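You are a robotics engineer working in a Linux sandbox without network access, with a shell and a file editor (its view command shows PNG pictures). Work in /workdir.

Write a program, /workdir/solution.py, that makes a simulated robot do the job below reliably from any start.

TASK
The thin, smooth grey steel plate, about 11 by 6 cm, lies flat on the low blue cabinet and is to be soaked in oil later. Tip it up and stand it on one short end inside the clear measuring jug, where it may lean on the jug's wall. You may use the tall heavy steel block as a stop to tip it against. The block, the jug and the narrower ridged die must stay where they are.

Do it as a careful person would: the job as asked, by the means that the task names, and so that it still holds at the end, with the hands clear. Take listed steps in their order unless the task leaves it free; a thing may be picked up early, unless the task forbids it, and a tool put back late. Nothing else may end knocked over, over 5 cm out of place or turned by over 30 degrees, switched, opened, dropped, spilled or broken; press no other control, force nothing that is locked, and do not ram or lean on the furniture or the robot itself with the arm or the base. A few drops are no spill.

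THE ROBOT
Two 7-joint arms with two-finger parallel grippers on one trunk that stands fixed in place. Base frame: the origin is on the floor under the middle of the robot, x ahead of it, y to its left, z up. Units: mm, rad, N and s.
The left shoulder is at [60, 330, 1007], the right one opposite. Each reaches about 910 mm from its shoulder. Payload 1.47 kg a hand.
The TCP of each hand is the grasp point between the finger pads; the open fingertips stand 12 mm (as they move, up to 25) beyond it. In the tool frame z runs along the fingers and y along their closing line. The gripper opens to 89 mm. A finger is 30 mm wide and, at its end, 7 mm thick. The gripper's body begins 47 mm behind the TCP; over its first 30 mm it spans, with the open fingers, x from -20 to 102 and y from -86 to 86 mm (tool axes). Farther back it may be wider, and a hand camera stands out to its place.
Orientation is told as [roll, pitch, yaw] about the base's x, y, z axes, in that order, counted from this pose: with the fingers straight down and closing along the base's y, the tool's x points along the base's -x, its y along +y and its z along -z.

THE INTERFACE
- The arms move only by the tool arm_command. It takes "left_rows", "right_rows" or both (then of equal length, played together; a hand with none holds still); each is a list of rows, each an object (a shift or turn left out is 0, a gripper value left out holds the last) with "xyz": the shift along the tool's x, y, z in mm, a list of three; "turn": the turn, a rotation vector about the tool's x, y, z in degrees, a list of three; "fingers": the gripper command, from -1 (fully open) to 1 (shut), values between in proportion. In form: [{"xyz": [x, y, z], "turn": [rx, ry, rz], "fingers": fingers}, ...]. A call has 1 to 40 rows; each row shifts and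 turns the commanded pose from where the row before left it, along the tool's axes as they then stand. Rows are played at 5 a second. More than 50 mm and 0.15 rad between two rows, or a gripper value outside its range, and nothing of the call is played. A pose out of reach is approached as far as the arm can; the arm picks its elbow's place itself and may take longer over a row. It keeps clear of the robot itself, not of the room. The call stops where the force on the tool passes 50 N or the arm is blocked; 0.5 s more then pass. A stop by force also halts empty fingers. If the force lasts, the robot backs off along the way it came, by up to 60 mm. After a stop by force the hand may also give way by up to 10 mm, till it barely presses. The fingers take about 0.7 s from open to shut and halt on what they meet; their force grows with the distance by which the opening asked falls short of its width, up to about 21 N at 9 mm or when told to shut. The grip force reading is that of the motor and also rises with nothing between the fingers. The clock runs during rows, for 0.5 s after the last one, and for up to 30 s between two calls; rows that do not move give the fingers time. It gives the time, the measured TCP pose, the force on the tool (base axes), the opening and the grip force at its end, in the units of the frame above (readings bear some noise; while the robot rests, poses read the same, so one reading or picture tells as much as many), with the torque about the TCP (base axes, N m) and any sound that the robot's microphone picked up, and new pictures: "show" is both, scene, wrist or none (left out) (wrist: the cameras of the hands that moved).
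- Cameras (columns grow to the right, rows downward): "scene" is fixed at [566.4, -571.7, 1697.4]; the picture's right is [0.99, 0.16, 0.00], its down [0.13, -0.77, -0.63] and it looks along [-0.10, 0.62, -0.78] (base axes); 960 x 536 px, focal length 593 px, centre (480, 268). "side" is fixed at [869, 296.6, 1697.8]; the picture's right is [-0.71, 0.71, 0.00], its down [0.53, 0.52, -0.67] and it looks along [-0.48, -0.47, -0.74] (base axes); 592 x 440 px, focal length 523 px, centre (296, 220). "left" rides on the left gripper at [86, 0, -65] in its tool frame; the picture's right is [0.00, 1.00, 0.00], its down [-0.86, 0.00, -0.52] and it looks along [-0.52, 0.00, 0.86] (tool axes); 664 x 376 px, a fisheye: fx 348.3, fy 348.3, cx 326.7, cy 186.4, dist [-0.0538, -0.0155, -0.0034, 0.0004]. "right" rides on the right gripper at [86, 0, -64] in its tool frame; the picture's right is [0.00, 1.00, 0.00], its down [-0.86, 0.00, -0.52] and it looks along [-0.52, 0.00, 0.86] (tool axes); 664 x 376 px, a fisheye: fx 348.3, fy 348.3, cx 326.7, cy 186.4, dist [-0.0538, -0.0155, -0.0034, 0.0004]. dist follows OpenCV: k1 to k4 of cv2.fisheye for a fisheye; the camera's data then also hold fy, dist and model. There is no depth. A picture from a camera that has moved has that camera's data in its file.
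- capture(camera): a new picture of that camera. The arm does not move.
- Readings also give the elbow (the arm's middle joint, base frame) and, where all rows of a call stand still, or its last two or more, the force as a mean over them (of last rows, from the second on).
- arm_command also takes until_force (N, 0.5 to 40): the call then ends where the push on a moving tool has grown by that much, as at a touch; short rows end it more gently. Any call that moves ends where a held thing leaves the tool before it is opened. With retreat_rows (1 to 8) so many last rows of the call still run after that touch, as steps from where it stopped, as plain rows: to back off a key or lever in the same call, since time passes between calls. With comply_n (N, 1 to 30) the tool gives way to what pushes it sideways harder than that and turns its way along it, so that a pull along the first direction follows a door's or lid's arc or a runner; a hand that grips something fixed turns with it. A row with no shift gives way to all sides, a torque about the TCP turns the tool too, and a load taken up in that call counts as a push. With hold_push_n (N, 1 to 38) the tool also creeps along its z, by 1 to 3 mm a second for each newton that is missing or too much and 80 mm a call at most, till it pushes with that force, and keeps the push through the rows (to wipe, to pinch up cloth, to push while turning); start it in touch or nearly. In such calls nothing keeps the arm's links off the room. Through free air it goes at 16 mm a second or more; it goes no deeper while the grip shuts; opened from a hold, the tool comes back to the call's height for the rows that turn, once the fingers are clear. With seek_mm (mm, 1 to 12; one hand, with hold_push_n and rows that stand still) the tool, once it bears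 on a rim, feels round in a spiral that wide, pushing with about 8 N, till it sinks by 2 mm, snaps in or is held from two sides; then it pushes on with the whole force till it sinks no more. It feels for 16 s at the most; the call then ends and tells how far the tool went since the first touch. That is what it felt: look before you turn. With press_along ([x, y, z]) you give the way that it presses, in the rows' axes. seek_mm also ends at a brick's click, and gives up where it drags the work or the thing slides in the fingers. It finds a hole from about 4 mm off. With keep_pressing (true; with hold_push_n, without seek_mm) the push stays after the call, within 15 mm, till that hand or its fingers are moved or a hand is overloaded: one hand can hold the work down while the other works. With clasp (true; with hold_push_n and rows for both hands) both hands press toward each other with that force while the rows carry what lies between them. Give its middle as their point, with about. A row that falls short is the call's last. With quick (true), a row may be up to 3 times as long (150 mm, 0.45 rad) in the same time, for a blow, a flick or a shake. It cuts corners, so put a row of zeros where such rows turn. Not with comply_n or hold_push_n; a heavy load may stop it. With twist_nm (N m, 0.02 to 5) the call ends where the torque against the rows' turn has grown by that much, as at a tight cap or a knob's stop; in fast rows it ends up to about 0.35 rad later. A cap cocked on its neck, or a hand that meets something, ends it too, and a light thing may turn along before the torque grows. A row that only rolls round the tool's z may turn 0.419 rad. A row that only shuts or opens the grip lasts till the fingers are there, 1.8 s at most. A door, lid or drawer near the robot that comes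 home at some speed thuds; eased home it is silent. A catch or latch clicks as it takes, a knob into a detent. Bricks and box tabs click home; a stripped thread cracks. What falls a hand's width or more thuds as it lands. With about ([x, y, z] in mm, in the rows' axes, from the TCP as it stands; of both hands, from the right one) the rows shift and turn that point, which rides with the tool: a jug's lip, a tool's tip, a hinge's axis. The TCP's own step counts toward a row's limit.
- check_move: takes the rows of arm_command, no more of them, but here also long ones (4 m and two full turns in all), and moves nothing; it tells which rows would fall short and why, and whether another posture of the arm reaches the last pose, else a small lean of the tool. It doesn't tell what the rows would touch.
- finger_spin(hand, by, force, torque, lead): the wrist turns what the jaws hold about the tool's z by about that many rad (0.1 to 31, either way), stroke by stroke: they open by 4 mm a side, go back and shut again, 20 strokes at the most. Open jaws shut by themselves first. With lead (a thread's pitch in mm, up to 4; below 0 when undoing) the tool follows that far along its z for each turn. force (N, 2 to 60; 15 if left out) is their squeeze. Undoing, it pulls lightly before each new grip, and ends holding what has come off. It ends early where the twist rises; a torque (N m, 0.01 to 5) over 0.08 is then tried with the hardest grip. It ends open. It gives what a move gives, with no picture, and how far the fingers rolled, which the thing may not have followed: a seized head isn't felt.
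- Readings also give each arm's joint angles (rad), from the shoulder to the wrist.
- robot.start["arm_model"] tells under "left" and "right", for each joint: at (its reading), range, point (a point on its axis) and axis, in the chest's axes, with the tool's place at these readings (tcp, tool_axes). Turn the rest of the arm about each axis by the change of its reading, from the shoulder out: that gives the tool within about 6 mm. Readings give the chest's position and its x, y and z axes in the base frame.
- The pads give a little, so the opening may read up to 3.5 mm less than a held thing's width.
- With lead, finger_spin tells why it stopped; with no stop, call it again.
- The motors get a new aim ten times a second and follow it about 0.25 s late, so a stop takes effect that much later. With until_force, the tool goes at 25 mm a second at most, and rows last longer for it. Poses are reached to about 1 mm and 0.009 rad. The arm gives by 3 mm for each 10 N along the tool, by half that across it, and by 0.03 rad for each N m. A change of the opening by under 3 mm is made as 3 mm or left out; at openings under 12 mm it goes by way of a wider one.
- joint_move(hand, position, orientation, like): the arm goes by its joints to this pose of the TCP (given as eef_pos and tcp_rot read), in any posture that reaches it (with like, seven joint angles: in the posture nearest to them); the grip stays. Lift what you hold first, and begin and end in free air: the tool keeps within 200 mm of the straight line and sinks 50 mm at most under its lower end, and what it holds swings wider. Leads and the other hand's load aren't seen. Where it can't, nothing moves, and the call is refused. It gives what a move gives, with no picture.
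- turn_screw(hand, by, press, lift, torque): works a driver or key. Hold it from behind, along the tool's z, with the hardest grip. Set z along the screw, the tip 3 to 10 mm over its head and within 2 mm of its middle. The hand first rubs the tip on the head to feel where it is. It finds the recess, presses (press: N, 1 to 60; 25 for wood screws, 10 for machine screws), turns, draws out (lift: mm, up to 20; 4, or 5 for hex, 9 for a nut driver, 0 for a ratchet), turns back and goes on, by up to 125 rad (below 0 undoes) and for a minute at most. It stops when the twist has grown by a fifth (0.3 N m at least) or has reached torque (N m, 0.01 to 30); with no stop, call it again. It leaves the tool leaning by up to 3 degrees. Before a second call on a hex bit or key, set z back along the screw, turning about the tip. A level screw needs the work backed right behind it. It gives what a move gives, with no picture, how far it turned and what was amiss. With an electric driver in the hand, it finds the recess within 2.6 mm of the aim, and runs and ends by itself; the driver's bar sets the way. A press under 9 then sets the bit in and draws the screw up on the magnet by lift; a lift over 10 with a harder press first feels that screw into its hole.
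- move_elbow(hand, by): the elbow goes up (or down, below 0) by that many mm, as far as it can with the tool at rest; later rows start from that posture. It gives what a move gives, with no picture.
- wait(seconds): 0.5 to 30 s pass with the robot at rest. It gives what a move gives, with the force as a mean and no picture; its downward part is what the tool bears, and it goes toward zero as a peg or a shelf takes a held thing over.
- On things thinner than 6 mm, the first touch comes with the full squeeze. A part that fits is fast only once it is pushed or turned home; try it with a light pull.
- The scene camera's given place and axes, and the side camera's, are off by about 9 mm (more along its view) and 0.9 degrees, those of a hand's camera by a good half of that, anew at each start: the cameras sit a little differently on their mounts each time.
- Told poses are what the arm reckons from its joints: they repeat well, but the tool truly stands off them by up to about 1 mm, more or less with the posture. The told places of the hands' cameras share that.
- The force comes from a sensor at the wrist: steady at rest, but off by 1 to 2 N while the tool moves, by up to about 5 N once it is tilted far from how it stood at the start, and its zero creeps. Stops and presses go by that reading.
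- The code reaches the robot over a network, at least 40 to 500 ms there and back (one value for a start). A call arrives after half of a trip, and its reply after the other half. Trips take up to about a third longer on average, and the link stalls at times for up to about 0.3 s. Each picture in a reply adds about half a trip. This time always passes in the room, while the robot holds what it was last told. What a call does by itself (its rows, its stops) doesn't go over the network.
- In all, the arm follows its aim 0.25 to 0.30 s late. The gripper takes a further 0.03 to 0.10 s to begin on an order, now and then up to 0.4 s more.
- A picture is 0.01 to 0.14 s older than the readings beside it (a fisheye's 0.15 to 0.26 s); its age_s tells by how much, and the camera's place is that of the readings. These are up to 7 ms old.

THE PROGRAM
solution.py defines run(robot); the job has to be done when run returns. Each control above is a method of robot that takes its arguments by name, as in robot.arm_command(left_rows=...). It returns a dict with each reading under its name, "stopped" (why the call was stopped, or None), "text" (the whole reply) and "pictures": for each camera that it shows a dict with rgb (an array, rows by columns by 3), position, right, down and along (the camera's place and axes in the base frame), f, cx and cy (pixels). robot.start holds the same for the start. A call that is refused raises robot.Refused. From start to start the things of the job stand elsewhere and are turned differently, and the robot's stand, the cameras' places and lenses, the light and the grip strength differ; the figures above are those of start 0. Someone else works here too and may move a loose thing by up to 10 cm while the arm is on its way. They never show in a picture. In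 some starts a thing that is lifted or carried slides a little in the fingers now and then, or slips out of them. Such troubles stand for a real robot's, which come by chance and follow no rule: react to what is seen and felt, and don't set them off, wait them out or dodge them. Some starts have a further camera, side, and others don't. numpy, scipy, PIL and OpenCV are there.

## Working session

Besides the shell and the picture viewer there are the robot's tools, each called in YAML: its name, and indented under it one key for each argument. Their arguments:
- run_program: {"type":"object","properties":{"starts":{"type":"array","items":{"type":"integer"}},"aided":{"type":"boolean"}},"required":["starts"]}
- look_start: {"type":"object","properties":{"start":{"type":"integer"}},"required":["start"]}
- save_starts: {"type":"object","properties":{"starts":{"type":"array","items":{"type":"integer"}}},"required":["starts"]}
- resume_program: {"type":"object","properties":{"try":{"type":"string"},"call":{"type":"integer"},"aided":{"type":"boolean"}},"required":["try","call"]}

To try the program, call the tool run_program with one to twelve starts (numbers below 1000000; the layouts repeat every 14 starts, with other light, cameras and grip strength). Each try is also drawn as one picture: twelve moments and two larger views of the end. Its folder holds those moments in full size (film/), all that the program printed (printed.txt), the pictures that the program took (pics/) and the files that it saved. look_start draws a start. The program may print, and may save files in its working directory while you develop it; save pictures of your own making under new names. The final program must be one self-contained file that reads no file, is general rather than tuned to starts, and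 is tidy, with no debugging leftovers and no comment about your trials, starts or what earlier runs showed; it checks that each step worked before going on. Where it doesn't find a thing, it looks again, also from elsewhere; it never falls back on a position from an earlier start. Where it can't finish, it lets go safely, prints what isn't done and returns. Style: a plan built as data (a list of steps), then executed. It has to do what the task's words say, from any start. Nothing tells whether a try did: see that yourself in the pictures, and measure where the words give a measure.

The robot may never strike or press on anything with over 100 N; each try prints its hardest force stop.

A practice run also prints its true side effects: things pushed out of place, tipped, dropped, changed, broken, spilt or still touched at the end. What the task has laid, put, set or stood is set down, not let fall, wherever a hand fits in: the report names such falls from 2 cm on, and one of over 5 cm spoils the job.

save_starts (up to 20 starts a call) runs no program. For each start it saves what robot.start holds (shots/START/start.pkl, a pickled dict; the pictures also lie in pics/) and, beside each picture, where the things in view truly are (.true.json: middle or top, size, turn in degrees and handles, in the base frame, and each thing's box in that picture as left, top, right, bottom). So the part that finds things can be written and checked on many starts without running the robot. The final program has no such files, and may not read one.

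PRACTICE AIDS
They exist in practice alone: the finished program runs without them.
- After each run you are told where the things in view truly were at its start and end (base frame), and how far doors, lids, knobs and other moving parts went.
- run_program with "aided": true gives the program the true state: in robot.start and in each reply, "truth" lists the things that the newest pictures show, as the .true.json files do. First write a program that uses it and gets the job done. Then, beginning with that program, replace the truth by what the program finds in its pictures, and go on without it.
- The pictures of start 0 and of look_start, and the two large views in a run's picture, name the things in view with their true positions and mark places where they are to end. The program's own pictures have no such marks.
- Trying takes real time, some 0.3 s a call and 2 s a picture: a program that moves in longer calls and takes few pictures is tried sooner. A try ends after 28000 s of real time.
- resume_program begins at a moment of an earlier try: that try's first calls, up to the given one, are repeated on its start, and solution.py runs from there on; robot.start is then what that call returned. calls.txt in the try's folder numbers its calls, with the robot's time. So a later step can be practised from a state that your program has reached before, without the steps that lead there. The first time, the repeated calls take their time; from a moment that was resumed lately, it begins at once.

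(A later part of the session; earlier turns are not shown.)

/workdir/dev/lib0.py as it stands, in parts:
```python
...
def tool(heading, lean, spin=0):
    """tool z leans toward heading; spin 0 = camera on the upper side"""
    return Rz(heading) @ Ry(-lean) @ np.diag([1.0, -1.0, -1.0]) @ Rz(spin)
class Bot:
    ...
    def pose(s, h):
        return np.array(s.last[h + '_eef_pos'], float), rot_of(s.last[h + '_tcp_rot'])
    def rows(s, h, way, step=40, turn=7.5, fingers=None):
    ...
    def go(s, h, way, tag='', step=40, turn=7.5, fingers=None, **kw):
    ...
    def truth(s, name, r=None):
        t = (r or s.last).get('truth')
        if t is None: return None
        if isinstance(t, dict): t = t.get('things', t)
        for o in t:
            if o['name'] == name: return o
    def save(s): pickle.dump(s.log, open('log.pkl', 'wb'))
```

run_program:
  starts: [9]
  aided: true

```text
start 9: the program ran to its end; ended at 76 s after 32 calls; force stops 0; side effects: none; picture: runs/003_start9/film.png
truly, at the start (base frame, mm): steel plate middle [701.0, -152.0, 847.0], turned 180.0 degrees; oil jug middle [849.0, 246.0, 912.0], turned 101.0 degrees; rolling die middle [526.0, -85.0, 851.0], turned -3.0 degrees
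truly, at the end (base frame, mm): steel plate middle [851.0, 232.0, 899.0], turned 139.0 degrees; oil jug middle [849.0, 246.0, 912.0], turned 101.0 degrees; steel block middle [520.0, 220.0, 900.0], turned 0.0 degrees; M10 screw blank middle [927.0, 35.0, 868.0], turned 0.0 degrees; M10 screw blank middle [983.0, 35.0, 868.0], turned 0.0 degrees; M10 screw blank middle [927.0, -40.0, 868.0], turned 0.0 degrees; parts bin middle [955.0, -40.0, 877.0], turned 0.0 degrees; rolling die middle [526.0, -85.0, 851.0], turned -3.0 degrees; M10 screw blank middle [983.0, -40.0, 868.0], turned 0.0 degrees; M10 screw blank middle [927.0, -115.0, 868.0], turned 0.0 degrees
truly, parts that move: roller cabinet dies drawer slides from 0 (shut) to 360 (open) mm: 0 at the start, 0 to 0 on the way, 0 at the end
os [646.1, -52.8, 953.6] rot [0.0, 0.436, 2.445] F [-1.0, -1.1, -0.2] M [0.16, -0.19, 0.11] open 48.8 0.1 q [0.613, 0.51, -0.058, 1.548, 0.134, 0.654, -0.216] 
grip t 55.8 pos [645.9, -52.6, 953.5] rot [0.0, 0.436, 2.444] F [-0.8, -0.8, -0.2] M [0.15, -0.2, 0.09] open 14.1 28.0 q [0.613, 0.508, -0.058, 1.548, 0.136, 0.656, -0.218] 
lift t 57.2 pos [644.8, -53.3, 972.0] rot [0.001, 0.433, 2.445] F [-1.2, -0.5, -7.2] M [0.1, -0.16, 0.08] open 14.1 27.8 q [0.614, 0.492, -0.059, 1.52, 0.127, 0.703, -0.208] 
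{'name': 'steel plate', 'centre': [648.0, -58.0, 913.0], 'size': [110.0, 60.0, 14.0], 'yaw': -97.0, 'tilt': 90, 'foot_top_z': [858.0, 969.0]}
carry t 63.2 pos [826.9, 235.9, 1116.3] rot [0.0, 0.613, 3.014] F [-0.7, -1.1, -7.6] M [0.18, -0.08, 0.15] open 14.1 27.7 q [0.239, 0.688, -0.225, 0.902, 0.188, 0.953, -0.08] 
{'name': 'steel plate', 'centre': [843.0, 233.0, 1059.0], 'size': [110.0, 60.0, 14.0], 'yaw': 174.0, 'tilt': 90, 'foot_top_z': [1000.0, 1119.0]}
in t 67.3 pos [845.6, 233.5, 981.7] rot [0.0, 0.434, 3.02] F [-0.5, -1.1, -6.6] M [0.17, -0.03, 0.11] open 14.1 27.6 q [0.199, 0.962, -0.195, 0.723, 0.187, 1.033, -0.061] 
{'name': 'steel plate', 'centre': [850.0, 232.0, 917.0], 'size': [110.0, 60.0, 14.0], 'yaw': -37.0, 'tilt': 90, 'foot_top_z': [862.0, 972.0]}
set t 70.1 pos [845.8, 233.5, 963.7] rot [0.004, 0.44, 3.019] F [-1.1, -0.9, -4.1] M [0.17, -0.11, 0.1] open 14.1 27.8 q [0.206, 0.942, -0.192, 0.81, 0.19, 0.96, -0.07] stopped in row 10 (left hand): the force on the tool changed by as much as was asked; the 
{'name': 'steel plate', 'centre': [851.0, 232.0, 899.0], 'size': [110.0, 60.0, 14.0], 'yaw': -50.0, 'tilt': 90, 'foot_top_z': [844.0, 954.0]}
wait t 72.0 pos [845.5, 233.1, 963.7] rot [0.002, 0.441, 3.019] F [-0.5, -0.5, -5.2] M [0.21, -0.14, 0.11] open 14.1 27.8 q [0.208, 0.939, -0.194, 0.819, 0.188, 0.956, -0.068] 
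grip t 73.1 pos [845.7, 233.2, 964.7] rot [0.002, 0.441, 3.019] F [-0.6, -1.1, 0.2] M [0.17, -0.12, 0.11] open 30.7 0.0 q [0.208, 0.939, -0.192, 0.815, 0.188, 0.956, -0.068] 
{'name': 'steel plate', 'centre': [851.0, 232.0, 899.0], 'size': [110.0, 60.0, 14.0], 'yaw': 139.0, 'tilt': 90, 'foot_top_z': [844.0, 954.0]}
back t 76.2 pos [773.3, 237.8, 1094.5] rot [-0.004, 0.609, 3.018] F [-0.8, -1.4, 0.4] M [0.22, -0.12, 0.17] open 30.7 0.1 q [0.305, 0.417, -0.227, 1.388, 0.129, 0.74, -0.065] 
{'name': 'steel plate', 'centre': [851.0, 232.0, 899.0], 'size': [110.0, 60.0, 14.0], 'yaw': 139.0, 'tilt': 90, 'foot_top_z': [844.0, 954.0]}
```

```bash
cd /workdir; cat > dev/cam.py <<'EOF'
import numpy as np, cv2
def project(c, P):
    P = np.asarray(P, float) - c['position']
    x, y, z = P @ c['right'], P @ c['down'], P @ c['along']
    if c.get('model') == 'fisheye':
        r = np.hypot(x, y) + 1e-9; t = np.arctan2(r, z); k = c['dist']; t2 = t * t
        s = t * (1 + t2 * (k[0] + t2 * (k[1] + t2 * (k[2] + t2 * k[3])))) / r
        return np.stack([c['cx'] + c['f'] * s * x, c['cy'] + c['fy'] * s * y], -1)
    return np.stack([c['cx'] + c['f'] * x / z, c['cy'] + c['f'] * y / z], -1)
def warp(c, P):
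    uv = project(c, P).astype(np.float32)
    return cv2.remap(c['rgb'], uv[..., 0], uv[..., 1], cv2.INTER_CUBIC)
EOF
python3 -c "
import sys; sys.path.insert(0,'dev')
from cam import *
import pickle
L=pickle.load(open('runs/003_start9/log.pkl','rb'))
ims=[]
for t,r in L:
    if t in('side_open','front_open','front_14','front_60'):
        c=r['pictures']['left']
        a,z=np.meshgrid(np.arange(-130,130,.5),np.arange(290,-40,-.5))
        im=warp(c,np.stack([520+a,-160+0*a,1060+z],-1))[:,:,::-1].copy()
        for v in range(-120,121,20): cv2.line(im,(int((v+130)*2),0),(int((v+130)*2),660),(0,0,255) if v==0 else (0,160,0),1) if v%40==0 else None; cv2.putText(im,str(v),(int((v+130)*2)-10,655),0,.35,(0,0,255))
        for v in range(-20,290,20): cv2.line(im,(0,(290-v)*2),(520,(290-v)*2),(0,0,255) if v==0 else (0,160,0),1) if v%40==0 else None; cv2.putText(im,str(v),(0,(290-v)*2),0,.35,(0,0,255))
        ims.append(im)
cv2.imwrite('dev/v.png',np.hstack(ims))
ims=[r['pictures']['left']['rgb'][:,:,::-1] for t,r in L if t in('look jug','pre','down','carry','in','set','back') and 'left' in r.get('pictures',{})]
print(len(ims))
cv2.imwrite('dev/v2.png',np.vstack([np.hstack(ims[k:k+3]) for k in (0,3,6)]))
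"
```

```text
9
```

View /workdir/dev/v.png

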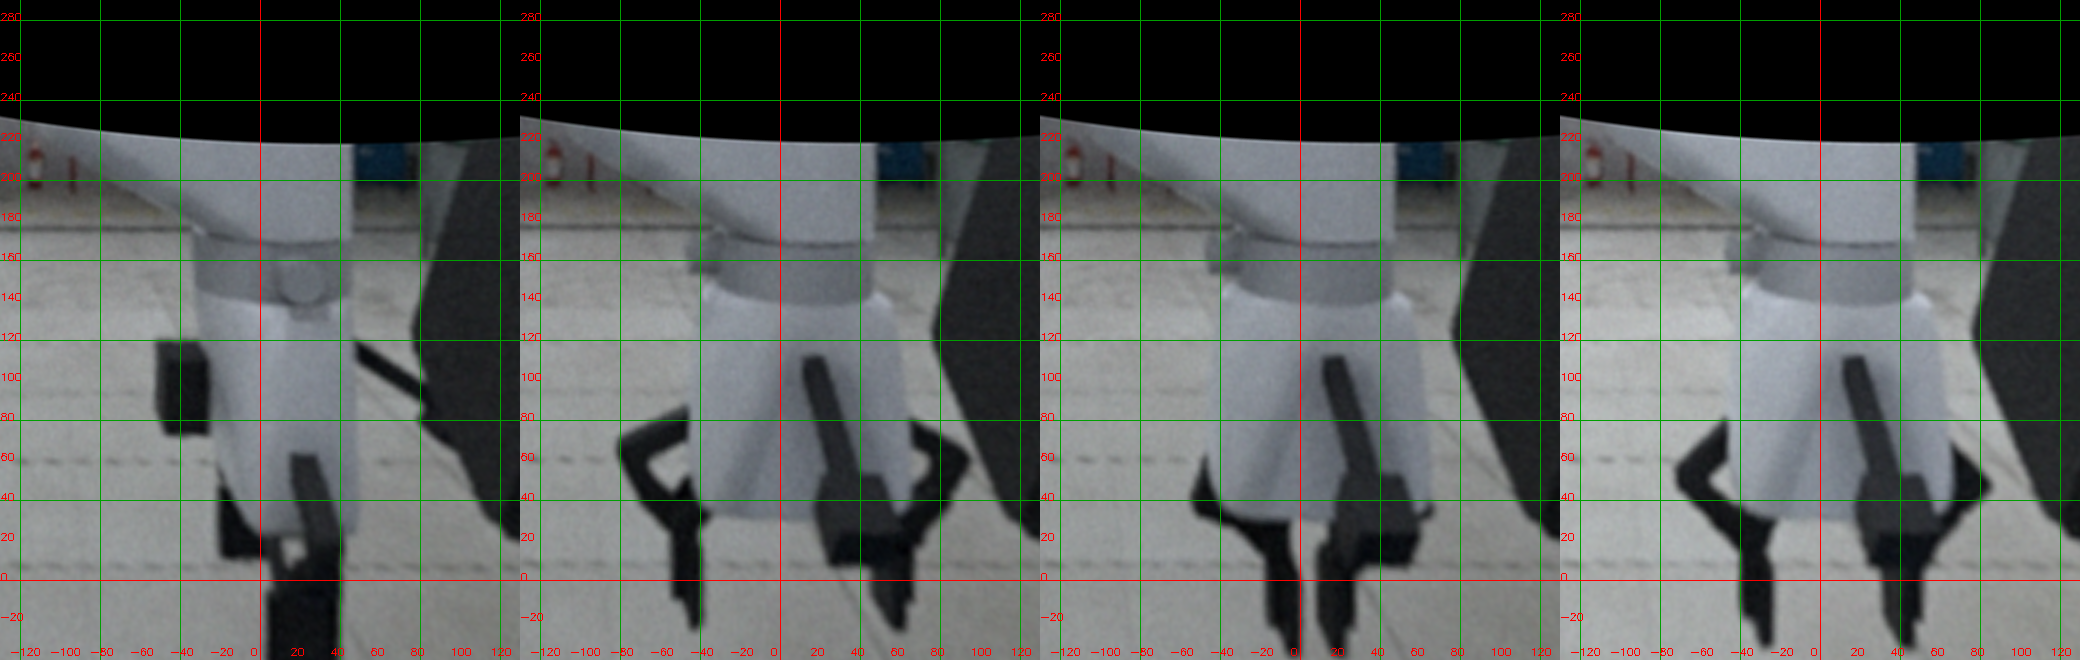

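View /workdir/dev/v2.png

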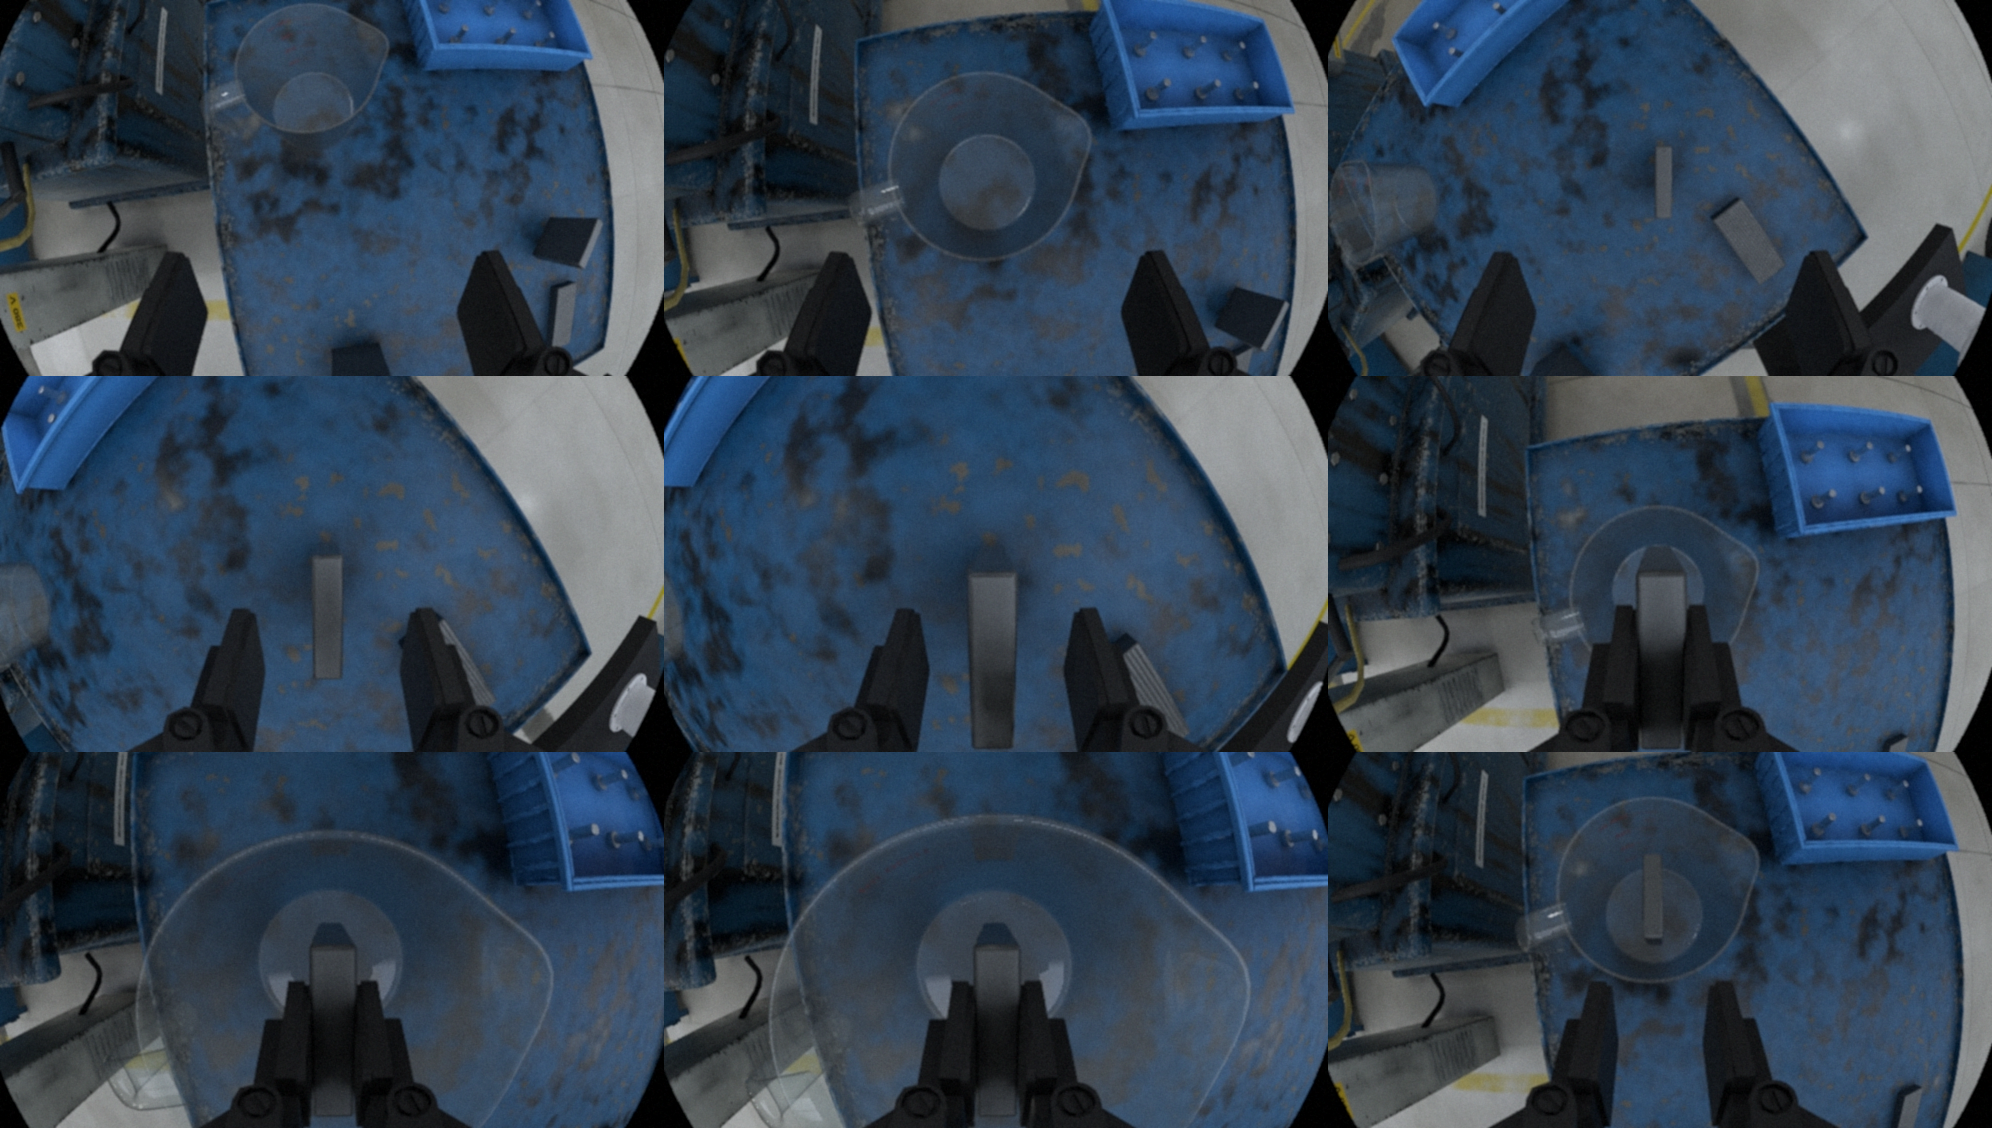

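```bash
cd /workdir; python3 -c "
import sys; sys.path.insert(0,'dev')
from cam import *
import pickle
S=lambda i,c: pickle.load(open(f'shots/{i}/start.pkl','rb'))['pictures'][c]
def ray(c,u,v):
    d=c['along']+c['right']*(u-c['cx'])/c['f']+c['down']*(v-c['cy'])/c['f']; return c['position'],d/np.linalg.norm(d)
def tri(rs):
    A=sum(np.eye(3)-np.outer(d,d) for p,d in rs); b=sum((np.eye(3)-np.outer(d,d))@p for p,d in rs); return np.linalg.solve(A,b).round()
# 380V label: starts 0,1,6 (block y=170)
print('label',tri([ray(S(0,'scene'),577,48),ray(S(1,'scene'),755,167),ray(S(6,'scene'),860,218)]))
print('post top corner',tri([ray(S(1,'scene'),750,100),ray(S(6,'scene'),850,153)]), tri([ray(S(1,'scene'),795,134),ray(S(6,'scene'),915,182)]))
print('lever',tri([ray(S(0,'scene'),672,77),ray(S(1,'scene'),808,248),ray(S(6,'scene'),897,297)]),tri([ray(S(0,'scene'),655,27),ray(S(1,'scene'),798,178),ray(S(6,'scene'),905,225)]))
ims=[]
for i in (0,9):
    c=S(i,'scene'); x,y=np.meshgrid(np.arange(1100,350,-1.),np.arange(450,-350,-1.),indexing='ij')
    im=warp(c,np.stack([x,y,x*0+845],-1))[:,:,::-1].copy()
    for v in range(400,1100,100): cv2.line(im,(0,1100-v),(800,1100-v),(0,160,0),1); cv2.putText(im,str(v),(0,1100-v),0,.45,(0,0,255))
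    for v in range(-300,450,100): cv2.line(im,(450-v,0),(450-v,750),(0,160,0),1); cv2.putText(im,str(v),(450-v,745),0,.45,(0,0,255))
    ims.append(im)
cv2.imwrite('dev/v.png',np.hstack(ims))
L=pickle.load(open('runs/003_start9/log.pkl','rb'))
seen={}
for t,r in L:
    for o in r.get('truth') or []: seen[o['name']]=o
for o in seen.values(): print(o)
"
```

```text
label [593. 814. 874.]
post top corner [ 592.  669. 1074.] [ 705.  655. 1089.]
lever [808. 636. 933.] [ 743.  637. 1043.]
{'name': 'steel plate', 'centre': [851.0, 232.0, 899.0], 'size': [110.0, 60.0, 14.0], 'yaw': 139.0, 'tilt': 90, 'foot_top_z': [844.0, 954.0]}
{'name': 'oil jug', 'centre': [849.0, 246.0, 912.0], 'size': [173.0, 120.0, 145.0], 'yaw': 101.0, 'tilt': 0, 'foot_top_z': [840.0, 985.0], 'handles': [[834.0, 325.0, 920.0]]}
{'name': 'rolling die', 'centre': [526.0, -85.0, 851.0], 'size': [100.0, 40.0, 22.0], 'yaw': -3.0, 'tilt': 0, 'foot_top_z': [840.0, 862.0]}
{'name': 'steel block', 'centre': [520.0, 220.0, 900.0], 'size': [80.0, 60.0, 120.0], 'yaw': 0.0, 'tilt': 0, 'foot_top_z': [840.0, 960.0]}
{'name': 'M10 screw blank', 'centre': [927.0, -115.0, 868.0], 'size': [16.0, 16.0, 50.0], 'yaw': 0.0, 'tilt': 0, 'foot_top_z': [843.0, 893.0]}
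{'name': 'roller cabinet dies drawer', 'centre': [802.0, -32.0, 690.0], 'handles': [[802.0, -244.0, 719.0]], 'moves': 'slides', 'axis': [0.0, -1.0, 0.0], 'now': 0.0, 'shut_open': [0.0, 360.0]}
{'name': 'parts bin', 'centre': [955.0, -40.0, 877.0], 'size': [130.0, 260.0, 75.0], 'yaw': 0.0, 'tilt': 0, 'foot_top_z': [840.0, 915.0]}
```

View /workdir/dev/v.png

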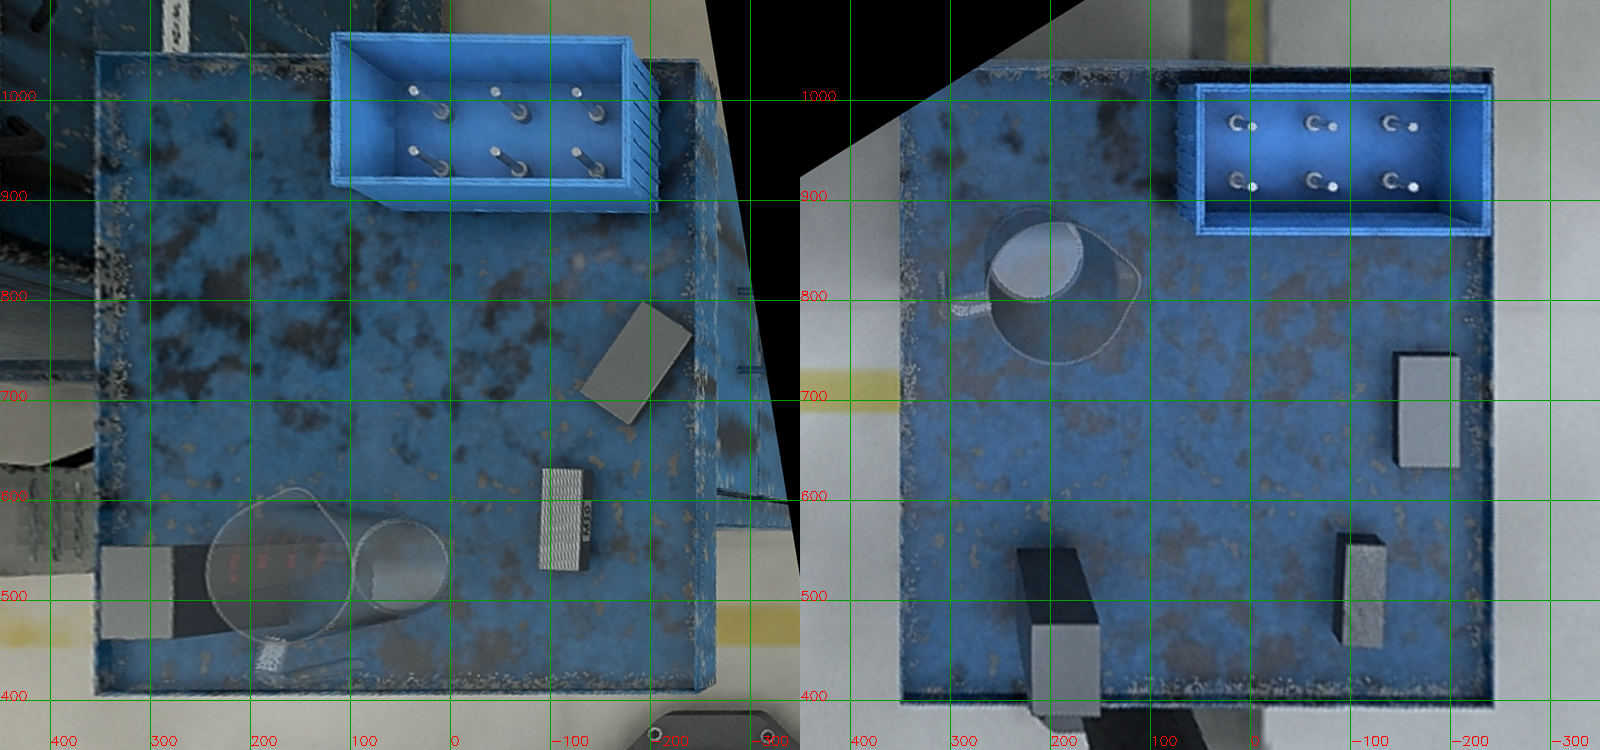

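```bash
cd /workdir; cat > dev/e3.py <<'EOF'
def both(b, ways, tag):
    out = {}
    for h, (a, z) in ways.items():
        a, z = np.array(a, float), np.array(z, float)
        n = 24
        way = [(v[:3], tool(*v[3:])) for v in np.linspace(a, z, n + 1)[1:]]
        out[h + '_rows'] = b.rows(h, way, step=49, turn=8.5)
    m = max(map(len, out.values()))
    for k in out: out[k] += [{}] * (m - len(out[k]))
    r = b.r.arm_command(**out, show='wrist'); b.last = r; b.log.append((tag, r))
    print(tag, r['stopped'], r['left_eef_pos'], r['right_eef_pos'], r['left_joint angles'], r['right_joint angles'])
def run(robot):
    b = Bot(robot); b.log.append(('start', robot.start))
    T = {o['name']: o for o in robot.start['truth']}
    A = {'right': [560, -170, 1200, 75, 45, 0], 'left': [560, 230, 1220, -75, 45, 0]}
    B = {'right': [680, -130, 1170, 10, 35, 0], 'left': [690, 190, 1190, -10, 35, 0]}
    S = {'right': list(b.pose('right')[0]) + [75, 0, -105], 'left': list(b.pose('left')[0]) + [-75, 0, 105]}
    both(b, {h: (S[h], A[h]) for h in A}, 'A')
    both(b, {h: (A[h], B[h]) for h in A}, 'B')
    jug = b.truth('oil jug') or T['oil jug']; jy = np.radians(jug['yaw']); J = np.array(jug['centre']) - 14 * np.array([np.cos(jy), np.sin(jy), 0])
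    pl = b.truth('steel plate') or T['steel plate']; c = np.array(pl['centre'])
    hd = np.degrees(np.arctan2(J[1] - 330, J[0] - 60)); R = tool(hd, 35)
    C = {'right': [c[0] - 70, c[1] - 20, 980, 15, 50, 0], 'left': [J[0] - 30 * np.cos(np.radians(hd)), J[1] - 30 * np.sin(np.radians(hd)), 1120, hd, 35, 0]}
    b.go('left', [(C['left'][:3], tool(*C['left'][3:]))], 'Cjug', show='wrist')
    b.go('left', [([450, 330, 1200], tool(0, 20))], 'park')
    b.go('right', [(C['right'][:3], tool(*C['right'][3:]))], 'Cplate', show='wrist')
    b.save()
EOF
sed -i "s/^        print(tag, 't', r\['time'\].*/        print(tag, r['time'], r[h + '_eef_pos'], (r['stopped'] or '')[:90])/" dev/lib0.py
cat dev/lib0.py dev/e3.py > solution.py
```

```text
(no output)
```

run_program:
  starts: [0,1,2,3,4,5,6]
  aided: true

```text
start 0: the program ran to its end; ended at 19 s after 5 calls; force stops 0; side effects: none; picture: runs/004_start0/film.png
truly, at the start (base frame, mm): steel plate middle [738.0, -204.0, 847.0], turned -34.0 degrees; oil jug middle [524.0, 32.0, 912.0], turned 167.0 degrees; steel block middle [520.0, 170.0, 900.0], turned 0.0 degrees
truly, at the end (base frame, mm): steel plate middle [738.0, -204.0, 847.0], turned -34.0 degrees; oil jug middle [524.0, 32.0, 912.0], turned 167.0 degrees; rolling die middle [584.0, -135.0, 851.0], turned -3.0 degrees; M10 screw blank middle [927.0, -165.0, 868.0], turned 0.0 degrees; M10 screw blank middle [927.0, -90.0, 868.0], turned 0.0 degrees; parts bin middle [955.0, -90.0, 877.0], turned 0.0 degrees; M10 screw blank middle [983.0, -165.0, 868.0], turned 0.0 degrees; steel block middle [520.0, 170.0, 900.0], turned 0.0 degrees; roller cabinet dies drawer middle [802.0, -82.0, 690.0], slid to 0.0 (shut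 0.0, open 360.0); M10 screw blank middle [927.0, -15.0, 868.0], turned 0.0 degrees; M10 screw blank middle [983.0, -90.0, 868.0], turned 0.0 degrees; M10 screw blank middle [983.0, -15.0, 868.0], turned 0.0 degrees
truly, parts that move: roller cabinet dies drawer slides from 0 (shut) to 360 (open) mm: 0 at the start, 0 to 0 on the way, 0 at the end
A None [560.4, 230.5, 1219.6] [560.3, -170.3, 1200.9] [0.161, -0.026, -0.297, 1.566, 0.771, 1.506, -1.466] [0.564, -0.073, -0.527, 1.677, 0.731, 1.325, -1.386]
B None [690.1, 189.8, 1190.4] [679.6, -129.2, 1169.4] [0.307, 0.15, -0.091, 1.471, -0.017, 0.909, 0.059] [0.635, 0.173, -0.333, 1.511, -0.037, 0.86, 0.164]
Cjug 13.5 [512.1, 45.2, 1118.5] 
park 16.7 [449.6, 329.5, 1200.5] 
Cplate 18.7 [666.3, -225.2, 980.5]

start 1: the program ran to its end; ended at 18 s after 5 calls; force stops 0; side effects: none; picture: runs/004_start1/film.png
truly, at the start (base frame, mm): steel plate middle [725.0, -157.0, 847.0], turned -64.0 degrees; oil jug middle [711.0, 256.0, 912.0], turned 168.0 degrees; steel block middle [520.0, 170.0, 900.0], turned 0.0 degrees; rolling die middle [509.0, -135.0, 851.0], turned -3.0 degrees
truly, at the end (base frame, mm): steel plate middle [725.0, -157.0, 847.0], turned -64.0 degrees; oil jug middle [711.0, 256.0, 912.0], turned 168.0 degrees; rolling die middle [509.0, -135.0, 851.0], turned -3.0 degrees; M10 screw blank middle [927.0, -165.0, 868.0], turned 0.0 degrees; M10 screw blank middle [927.0, -90.0, 868.0], turned 0.0 degrees; parts bin middle [955.0, -90.0, 877.0], turned 0.0 degrees; M10 screw blank middle [927.0, -15.0, 868.0], turned 0.0 degrees; steel block middle [520.0, 170.0, 900.0], turned 0.0 degrees; M10 screw blank middle [983.0, -165.0, 868.0], turned 0.0 degrees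; M10 screw blank middle [983.0, -90.0, 868.0], turned 0.0 degrees; M10 screw blank middle [983.0, -15.0, 868.0], turned 0.0 degrees
A None [559.5, 230.0, 1220.3] [559.9, -170.3, 1199.8] [1.344, -0.201, -1.318, 1.593, 0.571, 1.388, -1.347] [0.459, -0.066, -0.429, 1.674, 0.744, 1.335, -1.389]
B None [690.7, 190.7, 1189.9] [680.3, -129.6, 1171.2] [1.063, 0.253, -0.986, 1.457, 0.267, 0.937, -0.108] [0.55, 0.168, -0.236, 1.51, -0.068, 0.859, 0.176]
Cjug 13.0 [694.9, 256.3, 1119.1] 
park 15.2 [450.1, 329.5, 1200.1] 
Cplate 17.3 [654.1, -175.8, 979.8]

start 2: the program ran to its end; ended at 21 s after 5 calls; force stops 0; side effects: none; picture: runs/004_start2/film.png
truly, at the start (base frame, mm): steel plate middle [751.0, -94.0, 847.0], turned -112.0 degrees; oil jug middle [820.0, 300.0, 912.0], turned -7.0 degrees; steel block middle [520.0, 220.0, 900.0], turned 0.0 degrees
truly, at the end (base frame, mm): steel plate middle [751.0, -94.0, 847.0], turned -112.0 degrees; oil jug middle [820.0, 300.0, 912.0], turned -7.0 degrees; rolling die middle [609.0, -85.0, 851.0], turned -3.0 degrees; M10 screw blank middle [927.0, -115.0, 868.0], turned 0.0 degrees; M10 screw blank middle [927.0, -40.0, 868.0], turned 0.0 degrees; parts bin middle [955.0, -40.0, 877.0], turned 0.0 degrees; M10 screw blank middle [927.0, 35.0, 868.0], turned 0.0 degrees; M10 screw blank middle [983.0, -115.0, 868.0], turned 0.0 degrees; roller cabinet dies drawer middle [802.0, -32.0, 690.0], slid to 0.0 (shut 0.0, open 360.0); steel block middle [520.0, 220.0, 900.0], turned 0.0 degrees; M10 screw blank middle [983.0, -40.0, 868.0], turned 0.0 degrees; M10 screw blank middle [983.0, 35.0, 868.0], turned 0.0 degrees
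truly, parts that move: roller cabinet dies drawer slides from 0 (shut) to 360 (open) mm: 0 at the start, 0 to 0 on the way, 0 at the end
A None [560.0, 230.3, 1220.3] [560.4, -170.0, 1200.7] [1.019, -0.075, -1.103, 1.58, 0.707, 1.461, -1.429] [0.332, -0.063, -0.309, 1.672, 0.75, 1.339, -1.398]
B None [690.2, 190.2, 1188.8] [679.3, -129.6, 1169.9] [0.946, 0.213, -0.831, 1.468, 0.199, 0.923, -0.072] [0.445, 0.164, -0.119, 1.513, -0.094, 0.86, 0.201]
Cjug 15.5 [775.6, 302.6, 1120.1] 
park 18.7 [449.7, 328.7, 1200.0] 
Cplate 20.8 [680.4, -113.8, 980.3]

start 3: the program ran to its end; ended at 18 s after 5 calls; force stops 0; side effects: none; picture: runs/004_start3/film.png
truly, at the start (base frame, mm): steel plate middle [785.0, -155.0, 847.0], turned -20.0 degrees; oil jug middle [563.0, 43.0, 912.0], turned 169.0 degrees
truly, at the end (base frame, mm): steel plate middle [785.0, -155.0, 847.0], turned -20.0 degrees; oil jug middle [563.0, 43.0, 912.0], turned 169.0 degrees; rolling die middle [550.0, -173.0, 851.0], turned -3.0 degrees; M10 screw blank middle [927.0, -115.0, 868.0], turned 0.0 degrees; M10 screw blank middle [927.0, -40.0, 868.0], turned 0.0 degrees; M10 screw blank middle [983.0, -115.0, 868.0], turned 0.0 degrees; parts bin middle [955.0, -40.0, 877.0], turned 0.0 degrees; M10 screw blank middle [927.0, 35.0, 868.0], turned 0.0 degrees; M10 screw blank middle [983.0, -40.0, 868.0], turned 0.0 degrees; steel block middle [520.0, 220.0, 900.0], turned 0.0 degrees; roller cabinet dies drawer middle [802.0, -32.0, 690.0], slid to 0.0 (shut 0.0, open 360.0); M10 screw blank middle [983.0, 35.0, 868.0], turned 0.0 degrees
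truly, parts that move: roller cabinet dies drawer slides from 0 (shut) to 360 (open) mm: 0 at the start, 0 to 0 on the way, 0 at the end
A None [560.8, 230.1, 1220.1] [560.0, -170.4, 1199.7] [0.25, -0.026, -0.384, 1.564, 0.771, 1.506, -1.464] [0.925, -0.093, -0.862, 1.676, 0.693, 1.311, -1.367]
B None [690.0, 189.5, 1190.0] [679.5, -130.0, 1170.4] [0.384, 0.154, -0.173, 1.47, -0.009, 0.911, 0.052] [0.951, 0.209, -0.7, 1.504, 0.08, 0.871, 0.096]
Cjug 13.8 [550.2, 56.2, 1119.8] 
park 16.3 [449.1, 329.5, 1198.8] 
Cplate 18.2 [715.5, -176.2, 979.5]

start 4: the program ran to its end; ended at 17 s after 5 calls; force stops 0; side effects: none; picture: runs/004_start4/film.png
truly, at the start (base frame, mm): steel plate middle [739.0, -94.0, 847.0], turned 176.0 degrees; oil jug middle [765.0, 171.0, 912.0], turned -152.0 degrees; rolling die middle [600.0, -146.0, 851.0], turned -3.0 degrees
truly, at the end (base frame, mm): steel plate middle [739.0, -94.0, 847.0], turned 176.0 degrees; oil jug middle [765.0, 171.0, 912.0], turned -152.0 degrees; rolling die middle [600.0, -146.0, 851.0], turned -3.0 degrees; M10 screw blank middle [977.0, -115.0, 868.0], turned 0.0 degrees; M10 screw blank middle [977.0, -40.0, 868.0], turned 0.0 degrees; steel block middle [570.0, 220.0, 900.0], turned 0.0 degrees; M10 screw blank middle [977.0, 35.0, 868.0], turned 0.0 degrees; parts bin middle [1005.0, -40.0, 877.0], turned 0.0 degrees; M10 screw blank middle [1033.0, -115.0, 868.0], turned 0.0 degrees; M10 screw blank middle [1033.0, -40.0, 868.0], turned 0.0 degrees; M10 screw blank middle [1033.0, 35.0, 868.0], turned 0.0 degrees
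A None [560.7, 229.8, 1220.8] [560.5, -171.0, 1200.5] [0.639, -0.031, -0.763, 1.562, 0.756, 1.499, -1.45] [0.649, -0.077, -0.607, 1.676, 0.721, 1.321, -1.381]
B None [689.1, 190.0, 1190.2] [679.0, -128.2, 1170.0] [0.696, 0.161, -0.524, 1.487, 0.079, 0.897, 0.0] [0.705, 0.18, -0.41, 1.506, -0.012, 0.867, 0.152]
Cjug 12.5 [748.7, 183.9, 1118.8] 
park 15.0 [450.1, 331.5, 1199.3] 
Cplate 16.7 [669.3, -113.6, 979.7]

start 5: the program ran to its end; ended at 19 s after 5 calls; force stops 0; side effects: none; picture: runs/004_start5/film.png
truly, at the start (base frame, mm): steel plate middle [709.0, -130.0, 847.0], turned 170.0 degrees; oil jug middle [487.0, 0.0, 912.0], turned 179.0 degrees; steel block middle [520.0, 170.0, 900.0], turned 0.0 degrees
truly, at the end (base frame, mm): steel plate middle [709.0, -130.0, 847.0], turned 170.0 degrees; oil jug middle [487.0, 0.0, 912.0], turned 179.0 degrees; rolling die middle [550.0, -175.0, 851.0], turned -3.0 degrees; M10 screw blank middle [927.0, -165.0, 868.0], turned 0.0 degrees; M10 screw blank middle [927.0, -90.0, 868.0], turned 0.0 degrees; M10 screw blank middle [927.0, -15.0, 868.0], turned 0.0 degrees; parts bin middle [955.0, -90.0, 877.0], turned 0.0 degrees; steel block middle [520.0, 170.0, 900.0], turned 0.0 degrees; M10 screw blank middle [983.0, -165.0, 868.0], turned 0.0 degrees; M10 screw blank middle [983.0, -90.0, 868.0], turned 0.0 degrees; M10 screw blank middle [983.0, -15.0, 868.0], turned 0.0 degrees
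A None [560.6, 229.2, 1220.0] [559.9, -169.9, 1200.4] [0.37, -0.035, -0.496, 1.574, 0.763, 1.491, -1.457] [0.894, -0.096, -0.827, 1.681, 0.691, 1.304, -1.365]
B None [689.5, 189.6, 1189.2] [679.6, -129.4, 1169.7] [0.483, 0.157, -0.288, 1.468, 0.031, 0.916, 0.024] [0.88, 0.195, -0.616, 1.511, 0.054, 0.86, 0.112]
Cjug 15.1 [476.8, 17.2, 1119.8] 
park 17.7 [451.7, 331.3, 1199.3] 
Cplate 19.3 [638.1, -149.9, 980.4]

start 6: the program ran to its end; ended at 19 s after 5 calls; force stops 0; side effects: none; picture: runs/004_start6/film.png
truly, at the start (base frame, mm): steel plate middle [769.0, -151.0, 847.0], turned 125.0 degrees; oil jug middle [683.0, 75.0, 912.0], turned -113.0 degrees; steel block middle [520.0, 170.0, 900.0], turned 0.0 degrees; rolling die middle [478.0, -135.0, 851.0], turned -3.0 degrees
truly, at the end (base frame, mm): steel plate middle [769.0, -151.0, 847.0], turned 125.0 degrees; oil jug middle [683.0, 75.0, 912.0], turned -113.0 degrees; M10 screw blank middle [927.0, -165.0, 868.0], turned 0.0 degrees; rolling die middle [478.0, -135.0, 851.0], turned -3.0 degrees; M10 screw blank middle [927.0, -90.0, 868.0], turned 0.0 degrees; parts bin middle [955.0, -90.0, 877.0], turned 0.0 degrees; M10 screw blank middle [927.0, -15.0, 868.0], turned 0.0 degrees; M10 screw blank middle [983.0, -165.0, 868.0], turned 0.0 degrees; M10 screw blank middle [983.0, -90.0, 868.0], turned 0.0 degrees; roller cabinet dies drawer middle [802.0, -82.0, 690.0], slid to 0.0 (shut 0.0, open 360.0); M10 screw blank middle [983.0, -15.0, 868.0], turned 0.0 degrees; steel block middle [520.0, 170.0, 900.0], turned 0.0 degrees
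truly, parts that move: roller cabinet dies drawer slides from 0 (shut) to 360 (open) mm: 0 at the start, 0 to 0 on the way, 0 at the end
A None [560.6, 230.0, 1221.0] [560.0, -169.7, 1200.0] [1.171, -0.098, -1.232, 1.578, 0.682, 1.447, -1.408] [0.979, -0.099, -0.909, 1.677, 0.684, 1.304, -1.36]
B None [689.3, 189.1, 1189.4] [680.4, -130.9, 1170.9] [1.004, 0.227, -0.899, 1.464, 0.222, 0.93, -0.082] [0.986, 0.216, -0.744, 1.504, 0.089, 0.867, 0.091]
Cjug 13.4 [660.1, 99.1, 1118.7] 
park 17.0 [450.7, 328.4, 1200.7] 
Cplate 18.8 [698.9, -170.4, 981.1]
```

```bash
cd /workdir; sed -i "s/^        print(tag, r\['time'\].*/        if r['stopped']: print(tag, r['stopped'][:90])/" dev/lib0.py; sed -i "/print(tag, r\['stopped'\], r\['left_eef_pos'\]/d" dev/e3.py; cat dev/lib0.py dev/e3.py > solution.py; python3 -c "
import cv2,numpy as np,pickle
ims=[]
for s in (0,1,4):
    L=dict(pickle.load(open(f'runs/004_start{s}/log.pkl','rb')))
    ims+= [L[t]['pictures'][h]['rgb'][:,:,::-1] for t,h in (('A','left'),('A','right'),('Cjug','left'),('B','left'),('B','right'),('Cplate','right'))]
cv2.imwrite('dev/v.png',cv2.resize(np.vstack([np.hstack(ims[k:k+3]) for k in range(0,18,3)]),None,fx=.75,fy=.75,interpolation=cv2.INTER_AREA))
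"
```

```text
(no output)
```

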